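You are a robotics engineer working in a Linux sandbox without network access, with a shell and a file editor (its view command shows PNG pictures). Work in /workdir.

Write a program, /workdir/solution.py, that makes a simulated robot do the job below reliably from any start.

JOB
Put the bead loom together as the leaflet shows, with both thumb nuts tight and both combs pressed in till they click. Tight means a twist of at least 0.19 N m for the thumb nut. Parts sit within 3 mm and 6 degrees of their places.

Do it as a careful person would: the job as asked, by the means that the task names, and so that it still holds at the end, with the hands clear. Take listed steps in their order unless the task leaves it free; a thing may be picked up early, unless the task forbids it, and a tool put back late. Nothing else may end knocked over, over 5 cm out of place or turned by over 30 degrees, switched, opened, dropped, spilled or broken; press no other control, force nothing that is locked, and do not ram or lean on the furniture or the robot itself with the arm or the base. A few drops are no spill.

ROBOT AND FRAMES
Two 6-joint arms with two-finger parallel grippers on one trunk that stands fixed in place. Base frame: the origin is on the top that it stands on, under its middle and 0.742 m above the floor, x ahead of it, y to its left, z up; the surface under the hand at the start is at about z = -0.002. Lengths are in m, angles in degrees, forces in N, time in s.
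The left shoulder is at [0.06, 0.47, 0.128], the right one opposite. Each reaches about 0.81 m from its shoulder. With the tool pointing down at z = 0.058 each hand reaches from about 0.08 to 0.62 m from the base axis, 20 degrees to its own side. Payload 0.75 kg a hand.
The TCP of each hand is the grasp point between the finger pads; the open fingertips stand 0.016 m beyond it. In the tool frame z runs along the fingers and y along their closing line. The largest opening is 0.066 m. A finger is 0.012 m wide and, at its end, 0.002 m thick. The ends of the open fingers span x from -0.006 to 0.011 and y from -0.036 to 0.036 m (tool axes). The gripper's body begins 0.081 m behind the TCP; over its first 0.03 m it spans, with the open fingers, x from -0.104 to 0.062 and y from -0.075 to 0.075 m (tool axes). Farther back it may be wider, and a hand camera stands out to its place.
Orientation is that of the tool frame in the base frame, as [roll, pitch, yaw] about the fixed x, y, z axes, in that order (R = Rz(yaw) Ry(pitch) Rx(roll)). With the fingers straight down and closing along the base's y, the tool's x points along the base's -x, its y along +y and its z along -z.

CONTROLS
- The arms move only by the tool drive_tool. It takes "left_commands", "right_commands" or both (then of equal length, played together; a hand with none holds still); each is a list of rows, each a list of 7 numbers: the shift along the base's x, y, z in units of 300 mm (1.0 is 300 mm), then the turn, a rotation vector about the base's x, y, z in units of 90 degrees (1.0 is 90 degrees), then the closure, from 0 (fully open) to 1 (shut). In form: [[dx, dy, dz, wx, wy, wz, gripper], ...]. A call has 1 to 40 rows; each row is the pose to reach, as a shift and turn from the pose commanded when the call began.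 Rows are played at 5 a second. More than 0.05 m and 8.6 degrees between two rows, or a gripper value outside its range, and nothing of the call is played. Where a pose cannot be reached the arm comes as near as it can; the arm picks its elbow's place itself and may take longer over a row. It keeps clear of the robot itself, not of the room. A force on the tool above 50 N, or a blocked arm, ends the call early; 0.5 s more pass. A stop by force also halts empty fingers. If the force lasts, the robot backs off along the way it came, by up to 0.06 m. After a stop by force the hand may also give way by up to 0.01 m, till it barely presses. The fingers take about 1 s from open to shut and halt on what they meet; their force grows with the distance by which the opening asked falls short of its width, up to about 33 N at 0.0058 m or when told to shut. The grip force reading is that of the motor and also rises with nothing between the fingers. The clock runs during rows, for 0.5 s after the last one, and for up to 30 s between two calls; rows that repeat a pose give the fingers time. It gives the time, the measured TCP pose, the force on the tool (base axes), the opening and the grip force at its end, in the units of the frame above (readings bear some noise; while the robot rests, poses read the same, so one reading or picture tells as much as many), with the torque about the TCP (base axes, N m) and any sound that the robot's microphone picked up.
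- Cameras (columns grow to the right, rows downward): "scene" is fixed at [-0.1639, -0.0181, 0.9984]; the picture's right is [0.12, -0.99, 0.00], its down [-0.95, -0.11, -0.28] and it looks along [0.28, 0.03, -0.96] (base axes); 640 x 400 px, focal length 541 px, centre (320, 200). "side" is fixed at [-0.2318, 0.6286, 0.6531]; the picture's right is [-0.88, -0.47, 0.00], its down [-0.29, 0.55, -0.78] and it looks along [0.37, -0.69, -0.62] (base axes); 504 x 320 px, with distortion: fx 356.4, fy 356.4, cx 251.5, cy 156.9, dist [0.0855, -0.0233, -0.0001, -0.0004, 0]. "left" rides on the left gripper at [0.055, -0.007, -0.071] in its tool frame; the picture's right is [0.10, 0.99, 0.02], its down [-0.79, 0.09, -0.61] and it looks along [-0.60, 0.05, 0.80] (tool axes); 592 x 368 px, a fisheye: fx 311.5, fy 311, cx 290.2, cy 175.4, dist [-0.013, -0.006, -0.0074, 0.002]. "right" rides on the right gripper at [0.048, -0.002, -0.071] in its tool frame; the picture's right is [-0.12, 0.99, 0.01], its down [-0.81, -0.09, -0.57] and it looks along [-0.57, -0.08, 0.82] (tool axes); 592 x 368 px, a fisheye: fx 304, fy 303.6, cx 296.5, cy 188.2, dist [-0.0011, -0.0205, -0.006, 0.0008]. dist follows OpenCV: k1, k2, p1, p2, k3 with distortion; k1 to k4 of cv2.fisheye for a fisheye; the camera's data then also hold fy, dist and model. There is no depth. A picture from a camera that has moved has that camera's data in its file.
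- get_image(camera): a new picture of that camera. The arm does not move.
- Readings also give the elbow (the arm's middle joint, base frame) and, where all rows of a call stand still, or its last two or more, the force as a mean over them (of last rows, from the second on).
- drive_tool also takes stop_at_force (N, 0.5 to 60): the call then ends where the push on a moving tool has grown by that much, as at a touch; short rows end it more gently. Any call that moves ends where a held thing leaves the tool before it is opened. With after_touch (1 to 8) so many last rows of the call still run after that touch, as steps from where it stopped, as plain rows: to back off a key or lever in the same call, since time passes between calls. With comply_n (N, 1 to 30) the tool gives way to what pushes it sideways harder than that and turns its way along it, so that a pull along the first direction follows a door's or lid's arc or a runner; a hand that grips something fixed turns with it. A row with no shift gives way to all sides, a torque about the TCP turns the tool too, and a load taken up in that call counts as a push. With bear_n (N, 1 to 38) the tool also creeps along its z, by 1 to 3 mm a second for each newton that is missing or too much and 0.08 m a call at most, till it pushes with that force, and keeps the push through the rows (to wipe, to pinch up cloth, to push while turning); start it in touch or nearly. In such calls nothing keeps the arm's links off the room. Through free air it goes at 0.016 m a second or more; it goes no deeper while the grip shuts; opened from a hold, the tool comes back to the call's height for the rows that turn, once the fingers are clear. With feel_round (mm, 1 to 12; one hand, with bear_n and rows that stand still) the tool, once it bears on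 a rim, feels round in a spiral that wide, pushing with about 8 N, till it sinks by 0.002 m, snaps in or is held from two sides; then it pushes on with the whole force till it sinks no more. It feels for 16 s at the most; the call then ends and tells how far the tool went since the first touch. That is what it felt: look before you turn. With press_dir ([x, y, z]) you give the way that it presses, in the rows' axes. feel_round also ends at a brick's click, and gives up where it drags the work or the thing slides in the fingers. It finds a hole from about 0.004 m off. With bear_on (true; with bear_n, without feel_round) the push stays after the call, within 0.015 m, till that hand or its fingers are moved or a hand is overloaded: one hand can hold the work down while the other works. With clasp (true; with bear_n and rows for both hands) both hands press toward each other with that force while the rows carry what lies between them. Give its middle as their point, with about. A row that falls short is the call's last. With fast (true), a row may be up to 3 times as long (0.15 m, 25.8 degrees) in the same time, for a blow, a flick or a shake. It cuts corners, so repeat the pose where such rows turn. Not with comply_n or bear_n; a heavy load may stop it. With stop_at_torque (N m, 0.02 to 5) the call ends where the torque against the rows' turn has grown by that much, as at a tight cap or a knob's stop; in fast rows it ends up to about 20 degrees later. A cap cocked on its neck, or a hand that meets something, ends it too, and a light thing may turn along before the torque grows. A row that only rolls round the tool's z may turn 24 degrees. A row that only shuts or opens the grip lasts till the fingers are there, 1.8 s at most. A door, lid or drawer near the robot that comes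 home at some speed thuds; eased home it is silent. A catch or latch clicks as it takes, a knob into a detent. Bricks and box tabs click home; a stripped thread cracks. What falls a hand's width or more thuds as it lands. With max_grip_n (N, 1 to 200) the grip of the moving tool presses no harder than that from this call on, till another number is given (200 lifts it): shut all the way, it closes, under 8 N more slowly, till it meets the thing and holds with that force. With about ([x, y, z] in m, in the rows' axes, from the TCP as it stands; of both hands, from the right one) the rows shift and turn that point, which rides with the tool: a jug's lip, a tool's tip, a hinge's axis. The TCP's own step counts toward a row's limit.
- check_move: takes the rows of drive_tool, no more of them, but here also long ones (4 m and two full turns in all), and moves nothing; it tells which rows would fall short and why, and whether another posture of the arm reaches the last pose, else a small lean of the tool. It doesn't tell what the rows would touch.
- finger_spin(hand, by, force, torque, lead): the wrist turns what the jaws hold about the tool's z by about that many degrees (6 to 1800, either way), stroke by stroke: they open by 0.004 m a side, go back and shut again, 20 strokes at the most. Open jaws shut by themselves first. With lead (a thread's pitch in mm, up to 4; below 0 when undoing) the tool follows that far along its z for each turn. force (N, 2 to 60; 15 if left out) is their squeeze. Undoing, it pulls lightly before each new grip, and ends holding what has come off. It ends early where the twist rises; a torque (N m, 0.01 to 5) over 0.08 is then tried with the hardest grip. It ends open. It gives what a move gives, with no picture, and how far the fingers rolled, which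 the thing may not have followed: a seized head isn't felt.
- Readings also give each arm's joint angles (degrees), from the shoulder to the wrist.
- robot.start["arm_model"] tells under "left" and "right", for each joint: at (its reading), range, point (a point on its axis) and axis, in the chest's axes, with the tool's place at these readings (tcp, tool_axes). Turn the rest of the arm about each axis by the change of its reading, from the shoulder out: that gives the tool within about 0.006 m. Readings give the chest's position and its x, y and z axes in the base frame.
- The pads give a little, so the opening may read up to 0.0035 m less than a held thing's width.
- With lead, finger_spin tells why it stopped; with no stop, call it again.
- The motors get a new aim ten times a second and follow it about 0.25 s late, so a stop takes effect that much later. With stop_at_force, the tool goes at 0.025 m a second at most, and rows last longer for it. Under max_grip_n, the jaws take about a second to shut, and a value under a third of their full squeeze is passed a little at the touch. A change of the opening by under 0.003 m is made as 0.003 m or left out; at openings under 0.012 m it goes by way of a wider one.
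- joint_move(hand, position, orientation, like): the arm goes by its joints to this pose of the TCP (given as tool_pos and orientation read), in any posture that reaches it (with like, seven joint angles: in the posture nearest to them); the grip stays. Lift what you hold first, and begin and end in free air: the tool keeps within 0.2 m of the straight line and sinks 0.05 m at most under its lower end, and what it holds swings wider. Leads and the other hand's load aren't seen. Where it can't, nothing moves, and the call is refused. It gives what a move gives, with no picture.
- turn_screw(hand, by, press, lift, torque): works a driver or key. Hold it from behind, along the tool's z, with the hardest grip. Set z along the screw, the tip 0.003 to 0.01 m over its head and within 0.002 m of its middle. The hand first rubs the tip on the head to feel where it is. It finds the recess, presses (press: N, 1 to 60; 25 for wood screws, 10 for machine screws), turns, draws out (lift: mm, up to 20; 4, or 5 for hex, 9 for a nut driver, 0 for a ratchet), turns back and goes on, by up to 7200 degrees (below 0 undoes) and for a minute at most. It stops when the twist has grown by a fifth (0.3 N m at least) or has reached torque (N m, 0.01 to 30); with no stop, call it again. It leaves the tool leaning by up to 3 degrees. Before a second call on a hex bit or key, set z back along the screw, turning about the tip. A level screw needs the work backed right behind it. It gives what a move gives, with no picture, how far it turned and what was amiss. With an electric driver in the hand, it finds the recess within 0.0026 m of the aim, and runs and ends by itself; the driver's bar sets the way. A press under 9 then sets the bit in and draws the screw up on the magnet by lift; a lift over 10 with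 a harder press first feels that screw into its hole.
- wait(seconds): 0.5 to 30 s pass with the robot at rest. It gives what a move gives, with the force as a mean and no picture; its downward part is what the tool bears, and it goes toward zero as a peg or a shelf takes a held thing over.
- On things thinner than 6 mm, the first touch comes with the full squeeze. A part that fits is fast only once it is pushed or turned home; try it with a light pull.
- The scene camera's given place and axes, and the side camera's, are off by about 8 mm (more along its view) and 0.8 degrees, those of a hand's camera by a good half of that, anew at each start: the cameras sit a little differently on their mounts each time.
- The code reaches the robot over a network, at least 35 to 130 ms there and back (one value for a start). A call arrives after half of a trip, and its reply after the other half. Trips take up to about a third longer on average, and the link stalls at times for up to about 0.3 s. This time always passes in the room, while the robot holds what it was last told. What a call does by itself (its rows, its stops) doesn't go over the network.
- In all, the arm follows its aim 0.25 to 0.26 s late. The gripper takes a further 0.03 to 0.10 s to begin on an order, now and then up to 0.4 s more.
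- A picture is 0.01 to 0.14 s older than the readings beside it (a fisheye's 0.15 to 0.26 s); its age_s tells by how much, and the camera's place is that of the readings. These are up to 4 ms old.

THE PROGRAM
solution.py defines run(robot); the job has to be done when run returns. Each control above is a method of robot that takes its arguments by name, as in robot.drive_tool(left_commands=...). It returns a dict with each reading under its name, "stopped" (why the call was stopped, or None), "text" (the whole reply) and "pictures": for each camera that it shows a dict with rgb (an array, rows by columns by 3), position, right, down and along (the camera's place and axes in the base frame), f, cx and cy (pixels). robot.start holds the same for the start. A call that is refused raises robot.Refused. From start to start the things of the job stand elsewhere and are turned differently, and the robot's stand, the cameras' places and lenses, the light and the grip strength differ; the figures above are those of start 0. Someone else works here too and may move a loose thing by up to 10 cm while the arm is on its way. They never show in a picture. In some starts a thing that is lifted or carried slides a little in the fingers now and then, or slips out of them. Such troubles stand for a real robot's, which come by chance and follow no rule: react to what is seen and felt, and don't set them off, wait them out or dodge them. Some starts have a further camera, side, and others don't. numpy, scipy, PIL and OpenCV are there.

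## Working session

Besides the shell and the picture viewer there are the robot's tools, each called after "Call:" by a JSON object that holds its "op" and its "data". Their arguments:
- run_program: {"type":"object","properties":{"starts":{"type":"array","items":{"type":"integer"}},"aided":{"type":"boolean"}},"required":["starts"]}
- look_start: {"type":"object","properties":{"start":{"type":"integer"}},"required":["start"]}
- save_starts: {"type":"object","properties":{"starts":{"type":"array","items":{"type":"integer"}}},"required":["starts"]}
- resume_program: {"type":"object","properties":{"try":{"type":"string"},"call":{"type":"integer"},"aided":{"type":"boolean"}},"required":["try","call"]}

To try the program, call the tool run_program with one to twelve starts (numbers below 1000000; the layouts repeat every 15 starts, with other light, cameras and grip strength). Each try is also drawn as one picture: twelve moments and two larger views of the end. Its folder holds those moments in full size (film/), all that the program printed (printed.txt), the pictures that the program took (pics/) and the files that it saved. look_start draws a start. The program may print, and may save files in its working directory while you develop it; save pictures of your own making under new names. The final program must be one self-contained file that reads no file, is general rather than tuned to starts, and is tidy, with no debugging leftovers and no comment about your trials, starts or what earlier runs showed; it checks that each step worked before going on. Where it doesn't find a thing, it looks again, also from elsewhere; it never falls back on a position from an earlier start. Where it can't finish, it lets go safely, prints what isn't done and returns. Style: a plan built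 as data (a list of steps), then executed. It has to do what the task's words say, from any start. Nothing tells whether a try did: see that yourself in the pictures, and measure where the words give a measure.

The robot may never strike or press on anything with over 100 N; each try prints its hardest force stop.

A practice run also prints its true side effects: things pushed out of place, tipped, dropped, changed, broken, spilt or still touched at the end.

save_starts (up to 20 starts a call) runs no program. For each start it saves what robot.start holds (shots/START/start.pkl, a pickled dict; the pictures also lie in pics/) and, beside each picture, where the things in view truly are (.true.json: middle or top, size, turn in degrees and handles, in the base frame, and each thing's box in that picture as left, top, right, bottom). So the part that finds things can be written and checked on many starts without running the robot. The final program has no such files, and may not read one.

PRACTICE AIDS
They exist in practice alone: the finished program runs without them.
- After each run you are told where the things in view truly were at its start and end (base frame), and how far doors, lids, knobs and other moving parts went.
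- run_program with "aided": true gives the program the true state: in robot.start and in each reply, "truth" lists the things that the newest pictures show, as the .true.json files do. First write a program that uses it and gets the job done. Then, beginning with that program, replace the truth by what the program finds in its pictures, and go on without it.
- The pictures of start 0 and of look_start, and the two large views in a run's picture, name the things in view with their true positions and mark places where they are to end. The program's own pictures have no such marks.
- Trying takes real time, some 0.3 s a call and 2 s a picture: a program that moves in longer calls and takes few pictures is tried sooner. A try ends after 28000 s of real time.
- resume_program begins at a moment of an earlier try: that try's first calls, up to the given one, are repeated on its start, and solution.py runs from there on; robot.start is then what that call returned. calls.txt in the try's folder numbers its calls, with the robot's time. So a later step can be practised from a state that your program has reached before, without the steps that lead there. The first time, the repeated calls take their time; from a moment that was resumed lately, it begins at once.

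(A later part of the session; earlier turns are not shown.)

Call:
{"op": "run_program", "data": {"starts": [58,62,64,68,70,66], "aided": true}}

```text
start 58: the program ran to its end; ended at 1435 s after 1213 calls; force stops 0; side effects: none; picture: runs/026_start58/film.png
truly, at the start (base frame, m): loom base middle [0.128, 0.012, 0.026], turned -97.0 degrees; loom end middle [0.232, 0.248, 0.044], turned 2.0 degrees; roller middle [0.185, 0.329, 0.022], turned -88.0 degrees; loom end middle [0.192, -0.225, 0.044], turned -6.0 degrees; roller middle [0.14, -0.303, 0.022], turned -96.0 degrees; thread spool middle [0.231, -0.312, 0.033], turned -96.0 degrees; warp comb middle [0.103, 0.243, 0.024], turned 2.0 degrees; thumb nut middle [0.094, 0.325, 0.024], turned 92.0 degrees; warp comb middle [0.063, -0.212, 0.024], turned -6.0 degrees; thumb nut middle [0.049, -0.294, 0.024], turned 84.0 degrees; loom leaflet middle [0.421, -0.009, 0.132], turned -93.0 degrees; brooch back middle [0.407, 0.34, 0.035], turned -93.0 degrees; left loom parts board middle [0.187, 0.284, 0.01], turned -88.0 degrees; steel bench block middle [0.407, 0.34, 0.013], turned -93.0 degrees; right loom parts board middle [0.144, -0.258, 0.01], turned -96.0 degrees; wire jig plate middle [0.395, -0.36, 0.007], turned -93.0 degrees
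truly, at the end (base frame, m): loom base middle [0.121, 0.011, 0.026], turned -97.0 degrees; loom end middle [0.133, 0.108, 0.053], turned 83.0 degrees; roller middle [0.138, 0.155, 0.059], turned -97.0 degrees; loom end middle [0.109, -0.086, 0.053], turned -97.0 degrees; roller middle [0.104, -0.133, 0.059], turned -97.0 degrees; thread spool middle [0.121, 0.011, 0.042], turned -38.0 degrees; warp comb middle [0.134, 0.115, 0.089], turned 83.0 degrees; thumb nut middle [0.128, 0.064, 0.036], turned -125.0 degrees; warp comb middle [0.108, -0.093, 0.089], turned -97.0 degrees; thumb nut middle [0.114, -0.042, 0.036], turned -68.0 degrees; right loom parts board middle [0.145, -0.258, 0.01], turned -96.0 degrees; left loom parts board middle [0.187, 0.284, 0.01], turned -88.0 degrees; wire jig plate middle [0.395, -0.36, 0.007], turned -93.0 degrees; brooch back middle [0.407, 0.34, 0.035], turned -93.0 degrees; steel bench block middle [0.407, 0.34, 0.013], turned -93.0 degrees; loom leaflet middle [0.421, -0.009, 0.132], turned -93.0 degrees
The right nut took a twist of 0.38 N m.
The left nut took a twist of 0.37 N m.
Heard the right comb snap.
Heard the left comb snap.
Trouble: INJECTED right comb
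Trouble: INJECTED left comb
Trouble: the hand has no room for the right comb
Trouble: the hand has no room for the right comb
Trouble: the hand has no room for the right comb
Trouble: the hand has no room for the right comb
Trouble: the hand has no room for the right comb
Trouble: the hand has no room for the right comb
Trouble: the hand has no room for the right comb
Trouble: the hand has no room for the right comb
Trouble: the hand has no room for the right comb
Trouble: the hand has no room for the right comb
Trouble: the hand has no room for the right comb
Trouble: the hand has no room for the right comb
Trouble: the hand has no room for the right comb
Trouble: the hand has no room for the right comb
Trouble: the hand has no room for the right comb
Trouble: the hand has no room for the right comb
Not done: fit the right comb, click the right comb, fit the left comb, click the left comb
real 1992

start 62: the program ran to its end; ended at 1378 s after 917 calls; force stops 0; side effects: none; picture: runs/026_start62/film.png
truly, at the start (base frame, m): loom base middle [0.15, -0.029, 0.025], turned -88.0 degrees; loom end middle [0.179, 0.238, 0.042], turned -4.0 degrees; roller middle [0.144, 0.317, 0.022], turned -94.0 degrees; loom end middle [0.212, -0.233, 0.042], turned 3.0 degrees; roller middle [0.175, -0.311, 0.022], turned -87.0 degrees; thread spool middle [0.26, -0.307, 0.032], turned -87.0 degrees; warp comb middle [0.059, 0.247, 0.023], turned -4.0 degrees; thumb nut middle [0.06, 0.323, 0.023], turned 86.0 degrees; warp comb middle [0.092, -0.238, 0.023], turned 3.0 degrees; thumb nut middle [0.09, -0.315, 0.023], turned 93.0 degrees; loom leaflet middle [0.417, 0.005, 0.132], turned -83.0 degrees; right loom parts board middle [0.173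, -0.269, 0.01], turned -87.0 degrees; wire jig plate middle [0.437, -0.347, 0.008], turned -87.0 degrees; brooch back middle [0.385, 0.351, 0.037], turned -87.0 degrees; steel bench block middle [0.385, 0.351, 0.014], turned -87.0 degrees; left loom parts board middle [0.141, 0.276, 0.01], turned -94.0 degrees
truly, at the end (base frame, m): loom base middle [0.149, -0.019, 0.025], turned -91.0 degrees; loom end middle [0.15, 0.071, 0.05], turned 88.0 degrees; roller middle [0.152, 0.115, 0.056], turned -92.0 degrees; loom end middle [0.146, -0.11, 0.05], turned -91.0 degrees; roller middle [0.146, -0.153, 0.056], turned -91.0 degrees; thread spool middle [0.149, -0.019, 0.04], turned -19.0 degrees; warp comb middle [0.151, 0.078, 0.084], turned 88.0 degrees; thumb nut middle [0.15, 0.03, 0.035], turned 9.0 degrees; warp comb middle [0.146, -0.116, 0.084], turned -91.0 degrees; thumb nut middle [0.147, -0.069, 0.035], turned -18.0 degrees; right loom parts board middle [0.173, -0.269, 0.01], turned -87.0 degrees; loom leaflet middle [0.417, 0.005, 0.132], turned -83.0 degrees; wire jig plate middle [0.437, -0.347, 0.008], turned -87.0 degrees; left loom parts board middle [0.141, 0.276, 0.01], turned -94.0 degrees
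The right nut took a twist of 0.27 N m.
The left nut took a twist of 0.29 N m.
Heard the right comb snap.
Heard the left comb snap.
Trouble: INJECTED right roller
Trouble: INJECTED left roller
Trouble: the fingers missed the left roller
Trouble: the left roller is nowhere to be seen
^^^^^^^^^^^^^^^^^^^^^^^^^^^^^^^^^^^
  File "solution.py", line 920, in play
    reply = self.bench.call("drive_tool", **self.rows(batch), **options)
  File "solution.py", line 1058, in call
    reply = getattr(self.robot, control)(**arguments)
  File "solution.py", line 1793, in f
    if _G['n']>1500 or sum('nowhere' in l for l in _T[-400:])>0 or _tm.time()-_G.setdefault('t0',_tm.time())>7000: raise RuntimeError('dev limit')
                                                                                                                   ^^^^^^^^^^^^^^^^^^^^^^^^^^^^^^^
RuntimeError: dev limit

real 2056

start 64: the program ran to its end; ended at 1397 s after 850 calls; force stops 0; side effects: none; picture: runs/026_start64/film.png
truly, at the start (base frame, m): loom base middle [0.201, -0.007, 0.02], turned -89.0 degrees; loom end middle [0.23, 0.218, 0.039], turned -5.0 degrees; roller middle [0.193, 0.303, 0.017], turned -95.0 degrees; loom end middle [0.206, -0.252, 0.039], turned -3.0 degrees; roller middle [0.158, -0.332, 0.017], turned -93.0 degrees; thread spool middle [0.249, -0.337, 0.028], turned -93.0 degrees; warp comb middle [0.102, 0.228, 0.018], turned -5.0 degrees; thumb nut middle [0.103, 0.31, 0.018], turned 85.0 degrees; warp comb middle [0.078, -0.245, 0.018], turned -3.0 degrees; thumb nut middle [0.068, -0.327, 0.018], turned 87.0 degrees; loom leaflet middle [0.427, -0.039, 0.126], turned -95.0 degrees; brooch back middle [0.425, 0.302, 0.03], turned -95.0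 degrees; steel bench block middle [0.425, 0.302, 0.008], turned -95.0 degrees; left loom parts board middle [0.19, 0.259, 0.004], turned -95.0 degrees; right loom parts board middle [0.161, -0.287, 0.004], turned -93.0 degrees; wire jig plate middle [0.387, -0.397, 0.001], turned -95.0 degrees
truly, at the end (base frame, m): loom base middle [0.204, 0.003, 0.02], turned -90.0 degrees; loom end middle [0.204, 0.1, 0.047], turned 90.0 degrees; roller middle [0.204, 0.147, 0.053], turned -90.0 degrees; loom end middle [0.204, -0.093, 0.047], turned -90.0 degrees; roller middle [0.205, -0.14, 0.053], turned -90.0 degrees; thread spool middle [0.204, 0.004, 0.036], turned -20.0 degrees; warp comb middle [0.204, 0.107, 0.083], turned 91.0 degrees; thumb nut middle [0.204, 0.057, 0.031], turned -58.0 degrees; warp comb middle [0.204, -0.1, 0.083], turned -90.0 degrees; thumb nut middle [0.204, -0.05, 0.031], turned -25.0 degrees; right loom parts board middle [0.16, -0.29, 0.004], turned -93.0 degrees; loom leaflet middle [0.427, -0.039, 0.126], turned -95.0 degrees; wire jig plate middle [0.387, -0.397, 0.001], turned -95.0 degrees; left loom parts board middle [0.19, 0.259, 0.004], turned -95.0 degrees; brooch back middle [0.425, 0.302, 0.03], turned -95.0 degrees; steel bench block middle [0.425, 0.302, 0.008], turned -95.0 degrees
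The right nut took a twist of 0.29 N m.
The left nut took a twist of 0.33 N m.
Heard the right comb snap.
Heard the left comb snap.
Trouble: INJECTED right end
Trouble: INJECTED left comb
Trouble: the left comb is nowhere to be seen
^^^^^^^^^^^^^^^^^^^^^^^^^^^^^^^^^^^
  File "solution.py", line 920, in play
    reply = self.bench.call("drive_tool", **self.rows(batch), **options)
  File "solution.py", line 1058, in call
    reply = getattr(self.robot, control)(**arguments)
  File "solution.py", line 1793, in f
    if _G['n']>1500 or sum('nowhere' in l for l in _T[-400:])>0 or _tm.time()-_G.setdefault('t0',_tm.time())>7000: raise RuntimeError('dev limit')
                                                                                                                   ^^^^^^^^^^^^^^^^^^^^^^^^^^^^^^^
RuntimeError: dev limit

real 1985

start 68: the program ran to its end; ended at 1325 s after 861 calls; force stops 0; side effects: none; picture: runs/026_start68/film.png
truly, at the start (base frame, m): loom base middle [0.169, -0.032, 0.014], turned -113.0 degrees; loom end middle [0.186, 0.255, 0.03], turned 1.0 degrees; roller middle [0.146, 0.326, 0.011], turned -89.0 degrees; loom end middle [0.16, -0.243, 0.03], turned -5.0 degrees; roller middle [0.116, -0.312, 0.011], turned -95.0 degrees; thread spool middle [0.196, -0.319, 0.021], turned -95.0 degrees; warp comb middle [0.072, 0.252, 0.012], turned 1.0 degrees; thumb nut middle [0.066, 0.324, 0.012], turned 91.0 degrees; warp comb middle [0.047, -0.234, 0.012], turned -5.0 degrees; thumb nut middle [0.036, -0.306, 0.012], turned 85.0 degrees; loom leaflet middle [0.411, 0.025, 0.123], turned -89.0 degrees; brooch back middle [0.407, 0.316, 0.025], turned -95.0 degrees; wire jig plate middle [0.371, -0.383,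 -0.001], turned -95.0 degrees; steel bench block middle [0.407, 0.316, 0.004], turned -95.0 degrees; left loom parts board middle [0.147, 0.287, 0.0], turned -89.0 degrees; right loom parts board middle [0.119, -0.273, 0.0], turned -95.0 degrees
truly, at the end (base frame, m): loom base middle [0.173, -0.031, 0.014], turned -131.0 degrees; loom end middle [0.23, 0.033, 0.038], turned 49.0 degrees; roller middle [0.256, 0.064, 0.043], turned -131.0 degrees; loom end middle [0.117, -0.095, 0.038], turned -131.0 degrees; roller middle [0.089, -0.126, 0.043], turned -131.0 degrees; thread spool middle [0.173, -0.031, 0.028], turned -81.0 degrees; warp comb middle [0.234, 0.038, 0.07], turned 49.0 degrees; thumb nut middle [0.204, 0.004, 0.023], turned -53.0 degrees; warp comb middle [0.113, -0.1, 0.07], turned -131.0 degrees; thumb nut middle [0.142, -0.066, 0.023], turned -42.0 degrees; right loom parts board middle [0.118, -0.281, 0.0], turned -95.0 degrees; loom leaflet middle [0.411, 0.025, 0.123], turned -89.0 degrees; wire jig plate middle [0.371, -0.383, -0.001], turned -95.0 degrees; left loom parts board middle [0.147, 0.288, 0.0], turned -89.0 degrees; brooch back middle [0.407, 0.316, 0.025], turned -95.0 degrees; steel bench block middle [0.407, 0.316, 0.004], turned -95.0 degrees
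The right nut took a twist of 0.37 N m.
The left nut took a twist of 0.38 N m.
Heard the right comb snap.
Heard the left comb snap.
Trouble: INJECTED right nut
Trouble: INJECTED left comb
Trouble: the left comb is nowhere to be seen
^^^^^^^^^^^^^^^^^^^^^^^^^^^^^^^^^^^
  File "solution.py", line 920, in play
    reply = self.bench.call("drive_tool", **self.rows(batch), **options)
  File "solution.py", line 1058, in call
    reply = getattr(self.robot, control)(**arguments)
  File "solution.py", line 1793, in f
    if _G['n']>1500 or sum('nowhere' in l for l in _T[-400:])>0 or _tm.time()-_G.setdefault('t0',_tm.time())>7000: raise RuntimeError('dev limit')
                                                                                                                   ^^^^^^^^^^^^^^^^^^^^^^^^^^^^^^^
RuntimeError: dev limit

real 1882

start 70: the program ran to its end; ended at 1300 s after 826 calls; force stops 0; side effects: none; picture: runs/026_start70/film.png
truly, at the start (base frame, m): loom base middle [0.162, 0.03, 0.018], turned -67.0 degrees; loom end middle [0.204, 0.261, 0.033], turned -2.0 degrees; roller middle [0.168, 0.334, 0.015], turned -92.0 degrees; loom end middle [0.179, -0.237, 0.033], turned -3.0 degrees; roller middle [0.137, -0.306, 0.015], turned -93.0 degrees; thread spool middle [0.216, -0.31, 0.024], turned -93.0 degrees; warp comb middle [0.092, 0.265, 0.016], turned -2.0 degrees; thumb nut middle [0.089, 0.336, 0.016], turned 88.0 degrees; warp comb middle [0.067, -0.232, 0.016], turned -3.0 degrees; thumb nut middle [0.059, -0.303, 0.016], turned 87.0 degrees; loom leaflet middle [0.401, 0.009, 0.127], turned -91.0 degrees; brooch back middle [0.407, 0.331, 0.029], turned -93.0 degrees; steel bench block middle [0.407, 0.331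, 0.008], turned -93.0 degrees; right loom parts board middle [0.139, -0.267, 0.004], turned -93.0 degrees; wire jig plate middle [0.395, -0.369, 0.003], turned -93.0 degrees; left loom parts board middle [0.167, 0.295, 0.004], turned -92.0 degrees
truly, at the end (base frame, m): loom base middle [0.172, 0.038, 0.018], turned -78.0 degrees; loom end middle [0.155, 0.12, 0.041], turned 102.0 degrees; roller middle [0.146, 0.159, 0.046], turned -78.0 degrees; loom end middle [0.19, -0.045, 0.041], turned -78.0 degrees; roller middle [0.199, -0.084, 0.046], turned -77.0 degrees; thread spool middle [0.172, 0.038, 0.031], turned -18.0 degrees; warp comb middle [0.153, 0.126, 0.072], turned 102.0 degrees; thumb nut middle [0.163, 0.083, 0.027], turned 119.0 degrees; warp comb middle [0.191, -0.051, 0.072], turned -78.0 degrees; thumb nut middle [0.182, -0.008, 0.027], turned 157.0 degrees; left loom parts board middle [0.167, 0.295, 0.004], turned -92.0 degrees; right loom parts board middle [0.14, -0.269, 0.004], turned -93.0 degrees; brooch back middle [0.407, 0.331, 0.029], turned -93.0 degrees; steel bench block middle [0.407, 0.331, 0.008], turned -93.0 degrees; wire jig plate middle [0.395, -0.369, 0.003], turned -93.0 degrees; loom leaflet middle [0.401, 0.009, 0.127], turned -91.0 degrees
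The right nut took a twist of 0.39 N m.
The left nut took a twist of 0.30 N m.
Heard the right comb snap.
Heard the left comb snap.
Trouble: the hand met something
Trouble: INJECTED right nut
Trouble: INJECTED left roller
The loom is together.
real 1677

start 66: the program ran to its end; ended at 1742 s after 1003 calls; force stops 0; side effects: none; picture: runs/026_start66/film.png
truly, at the start (base frame, m): loom base middle [0.118, 0.021, 0.025], turned -86.0 degrees; loom end middle [0.203, 0.245, 0.043], turned 0.0 degrees; roller middle [0.16, 0.327, 0.021], turned -90.0 degrees; loom end middle [0.217, -0.225, 0.043], turned 0.0 degrees; roller middle [0.173, -0.307, 0.021], turned -90.0 degrees; thread spool middle [0.263, -0.307, 0.032], turned -90.0 degrees; warp comb middle [0.075, 0.245, 0.022], turned 0.0 degrees; thumb nut middle [0.07, 0.327, 0.022], turned 90.0 degrees; warp comb middle [0.089, -0.224, 0.022], turned 0.0 degrees; thumb nut middle [0.083, -0.306, 0.022], turned 90.0 degrees; loom leaflet middle [0.417, 0.011, 0.131], turned -90.0 degrees; right loom parts board middle [0.174, -0.262, 0.009], turned -90.0 degrees; wire jig plate middle [0.408, -0.349, 0.005], turned -90.0 degrees; brooch back middle [0.388, 0.351, 0.031], turned -90.0 degrees; steel bench block middle [0.388, 0.351, 0.011], turned -90.0 degrees; left loom parts board middle [0.16, 0.282, 0.009], turned -90.0 degrees
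truly, at the end (base frame, m): loom base middle [0.115, 0.021, 0.025], turned -102.0 degrees; loom end middle [0.135, 0.115, 0.051], turned 78.0 degrees; roller middle [0.145, 0.16, 0.057], turned -102.0 degrees; loom end middle [0.095, -0.073, 0.051], turned -102.0 degrees; roller middle [0.084, -0.118, 0.057], turned -102.0 degrees; thread spool middle [0.115, 0.021, 0.04], turned -42.0 degrees; warp comb middle [0.137, 0.122, 0.087], turned 78.0 degrees; thumb nut middle [0.126, 0.073, 0.035], turned 52.0 degrees; warp comb middle [0.093, -0.08, 0.087], turned -102.0 degrees; thumb nut middle [0.104, -0.031, 0.035], turned 172.0 degrees; right loom parts board middle [0.172, -0.262, 0.009], turned -90.0 degrees; wire jig plate middle [0.408, -0.349, 0.005], turned -90.0 degrees; loom leaflet middle [0.417, 0.011, 0.131], turned -90.0 degrees; left loom parts board middle [0.16, 0.282, 0.009], turned -90.0 degrees
Trouble: the right end slipped
The right nut took a twist of 0.33 N m.
Trouble: the left nut slipped
The left nut took a twist of 0.33 N m.
Heard the right comb snap.
Heard the left comb snap.
Trouble: the right roller does not go in
Trouble: INJECTED right end
Trouble: INJECTED left comb
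Trouble: the left comb is nowhere to be seen
^^^^^^^^^^^^^^^^^^^^^^^^^^^^^^^^^^^
  File "solution.py", line 920, in play
    reply = self.bench.call("drive_tool", **self.rows(batch), **options)
  File "solution.py", line 1058, in call
    reply = getattr(self.robot, control)(**arguments)
  File "solution.py", line 1793, in f
    if _G['n']>1500 or sum('nowhere' in l for l in _T[-400:])>0 or _tm.time()-_G.setdefault('t0',_tm.time())>7000: raise RuntimeError('dev limit')
                                                                                                                   ^^^^^^^^^^^^^^^^^^^^^^^^^^^^^^^
RuntimeError: dev limit

real 2561
```

```bash
cd /workdir; for s in 64 68; do python3 dev/br.py 026_start$s "INJECTED left" "likely|nowhere" f | sed 's/[RL]board[^ ]* //g; s/ s=[0-9.]*//g' | cut -c1-1100; done;  python3 dev/br.py 026_start62 "INJECTED left" "nowhere" | cut -c1-700; sed -n '/^def comb_shape/,/^def roller/p' src/c_models.py; sed -n '/^class Sketch/,/def support/p' src/d_vision.py
```

```text
TROUBLE INJECTED left comb | 
STEP fit right end | P86 | fit 0.62 chi 13 base:0.72/188 Rspool:0.60/108 Lend:0.67/124 Lnut:0.60/50 Lroller:0.56/9 (0.6s) | fit 0.59 chi 4 Rend:0.60/318 Rnut:0.59/81 Rcomb:0.68/176 Rroller:0.54/92 (0.4s) | look right end 0.6 1 | BERTH 0.6 317.9 [0.2 -0.4 0.1 -0.0 0.1 0.0] | 
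STEP fit left comb | P87 | fit 0.56 chi 18 base:0.84/144 Rend:0.62/151 Rnut:0.61/52 Rcomb:0.25/76 Rroller:0.52/6 Rspool:0.60/110 Lend:0.57/362 Lnut:0.58/88 Lroller:0.50/89 (1.9s) | fit 0.38 chi 6 Lcomb:0.41/175 (0.2s) | fit 0.38 chi 5 Lcomb:0.42/172 (0.6s) | fit 0.40 chi 2 Lcomb:0.42/170 (1.0s) | look left comb 0.4 3 | P88 | fit 0.60 chi 6 base:0.85/147 Rend:0.64/151 Rnut:0.61/54 Rcomb:0.24/76 Rroller:0.58/6 Rspool:0.61/109 Lend:0.56/345 Lnut:0.57/86 Lroller:0.51/85 (0.9s) | fit 0.09 chi 43 Lcomb:0.18/207 (0.1s) | fit 0.35 chi 7 Lcomb:0.39/177 (0.3s) | fit 0.40 chi 2 Lcomb:0.42/174 (0.6s) | look left comb -0.1 3 | P89 | fit 0.59 chi 8 base:0.80/121 Rend:0.67/141 Rnut:0.58/51 Rcomb:0.28/74 Rspool:0.59/107 Lend:0.57/324 Lnut:0.59/83 Lroller:0.54/81 (1.3s) | fit 0.34 chi 1 Lcomb:0.38/69 (0.5s) | fit -inf chi 0  (0.0s) | fit -inf chi 0  (0.0s) | fit -inf chi 0  (0.0s) | fit -inf chi 0  (0.0s) | fit -inf chi 0  (0.0s) | fit -inf chi 0  (0.0s) | fit 0.29 chi 3 Lcomb:0.31/109 (0.3s) | fit -inf chi 0  (0.0s) | fit -inf chi 0  (0.0s) | fit -inf chi 0  (0.0s) | fit -inf chi 0  (0.0s) | fit 0.2

TROUBLE INJECTED left comb | 
STEP fit right nut | P87 | fit 0.64 chi 35 base:0.89/157 Rend:0.79/233 Rcomb:0.63/197 Rspool:0.71/117 Lend:0.72/163 Lnut:0.66/60 Lroller:0.69/14 (0.5s) | fit 0.54 chi 3 Rnut:0.60/95 (0.1s) | look right nut 0.7 1 | BERTH 0.8 94.8 [0.0 0.4 -6.4 -0.2 0.1 -0.0] | 
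STEP fit left comb | P88 | fit 0.67 chi 7 base:0.83/214 Rend:0.68/115 Rnut:0.77/28 Rcomb:0.36/17 Rroller:0.69/11 Rspool:0.59/54 Lend:0.69/313 Lnut:0.65/82 Lroller:0.63/68 (0.4s) | fit 0.46 chi 5 Lcomb:0.50/146 (0.1s) | fit 0.53 chi 5 Lcomb:0.58/155 (0.3s) | fit 0.56 chi 4 Lcomb:0.60/190 (0.5s) | look left comb 0.5 3 | P89 | fit 0.69 chi 4 base:0.84/214 Rend:0.68/112 Rnut:0.80/24 Rcomb:0.39/15 Rroller:0.61/11 Rspool:0.57/49 Lend:0.69/313 Lnut:0.65/82 Lroller:0.67/68 (0.4s) | fit 0.40 chi 9 Lcomb:0.45/154 (0.1s) | fit 0.52 chi 4 Lcomb:0.56/150 (0.3s) | fit 0.53 chi 1 Lcomb:0.56/179 (0.4s) | look left comb 0.5 3 | P90 | fit 0.69 chi 10 base:0.88/213 Rend:0.65/109 Rnut:0.68/17 Rcomb:0.34/9 Rroller:0.71/13 Rspool:0.56/86 Lend:0.71/282 Lnut:0.69/75 Lroller:0.69/58 (0.4s) | fit 0.44 chi 2 Lcomb:0.46/164 (0.7s) | fit -inf chi 0  (0.0s) | fit 0.27 chi 7 Lcomb:0.31/77 (0.3s) | fit 0.28 chi 10 Lcomb:0.33/82 (0.4s) | fit 0.28 chi 1 Lcomb:0.29/76 (0.2s) | fit -inf chi 0  (0.0s) | fit -inf chi 0  (0.0s) | fit 0.25 chi 7 Lcomb:0.28/97 (0.3s) | fit 0.30 chi 3 Lcomb:0.38/23 (0.3s) | fit 0.34 chi 2 Lc

TROUBLE INJECTED left roller | 
STEP fit right roller | P86 | look right roller 0.4 3 | BERTH 0.5 66.9 [-0.4 2.2 -2.3 4.5 -0.0 -1.4] | 
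STEP fit left roller | P87 | look left roller 0.4 3 | BERTH 0.5 54.2 [-4.6 -4.8 -9.9 -8.2 0.0 4.5] | c | chose 83.8 -0.8 25.0 0.9 | P88 | look left roller 0.5 3 | P89 | look left roller 0.4 3 | 
TROUBLE the fingers missed the left roller | 
STEP fit left roller | P90 | look left roller 0.4 3 | P91 | look left roller -0.1 3 | P92 | P93 | P94 | P95 | P96 | P97
def comb_shape():
    shape = Shape(warm=False)
    shape.box((-2.4, 2.4), (-22.8, 22.8), (0, 16.5))
    shape.box((-2.45, 2.45), (-22.5, 22.5), (16.5, COMB_TOP), edges=False)
    shape.frame((-2.45, 2.45), (-22.5, 22.5), COMB_TOP)
    for y in np.linspace(-21.45, 21.45, 40):
        shape.path((-1.5, y, COMB_TOP), (1.5, y, COMB_TOP))
    for x, y in itertools.product((-2.45, 2.45), np.linspace(-21.45, 21.45, 14)):
        shape.path((x, y, 18), (x, y, 21))
    return shape


def roller_shape():
class Sketch:
    """The visible edges of some things in a picture, and how they move with the unknowns."""

    def __init__(self, world, picture, things):
        camera, camera_twists = world.cameras[picture.camera].locate()
        eye, back = camera[:3, 3], inv(camera)
        parts, self.motions = [], []
        for index, thing in enumerate(things):
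            T, twists = thing.locate()
            points, steps, numbers = thing.shape.outline(apply(inv(T), eye) / thing.scale)
            arms = points @ T[:3, :3].T
            parts.append((T[:3, 3] + arms * thing.scale, steps @ T[:3, :3].T * thing.scale, arms * thing.sized,
                          numbers + 200 * index, np.full(len(points), index), np.arange(len(points))))
            self.motions.append(twists - camera_twists)
        columns = [np.concatenate(column) for column in zip(*parts)]
        points, owners = columns[0], columns[4]
        seen = picture.shows(picture.project(apply(back, points)))
        for other in world.solids():
            into = inv(other.pose)
            own = owners[seen] == (things.index(other) if other in things else -1)
            margin = np.where(own, -0.15, -0.15 if other.sized else 0.5)[:, None]
            lifted = points[seen] + unit(eye - points[seen]) * np.where(own, 0, 1.5)[:, None]
            seen[seen] = ~other.shape.hides(apply(into, eye) / other.scale, apply(into, lifted) / other.scale, margin)
        self.points, steps, self.growth, self.edges, self.owners, self.index = [column[seen] for column in columns]
        self.pixels = picture.project(apply(back, self.points))
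        self.lens = np.stack([picture.project(apply(back, self.points + 0.01 * axis)) - self.pixels
                              for axis in np.eye(3)], axis=2) / 0.01
        tangents = np.einsum("nij,nj->ni", self.lens, steps)
        self.normals = unit(tangents[:, ::-1] * [1, -1])
        self.weights = np.minimum(length(tangents) / 4, 1.5)

    def support(self, picture):
```

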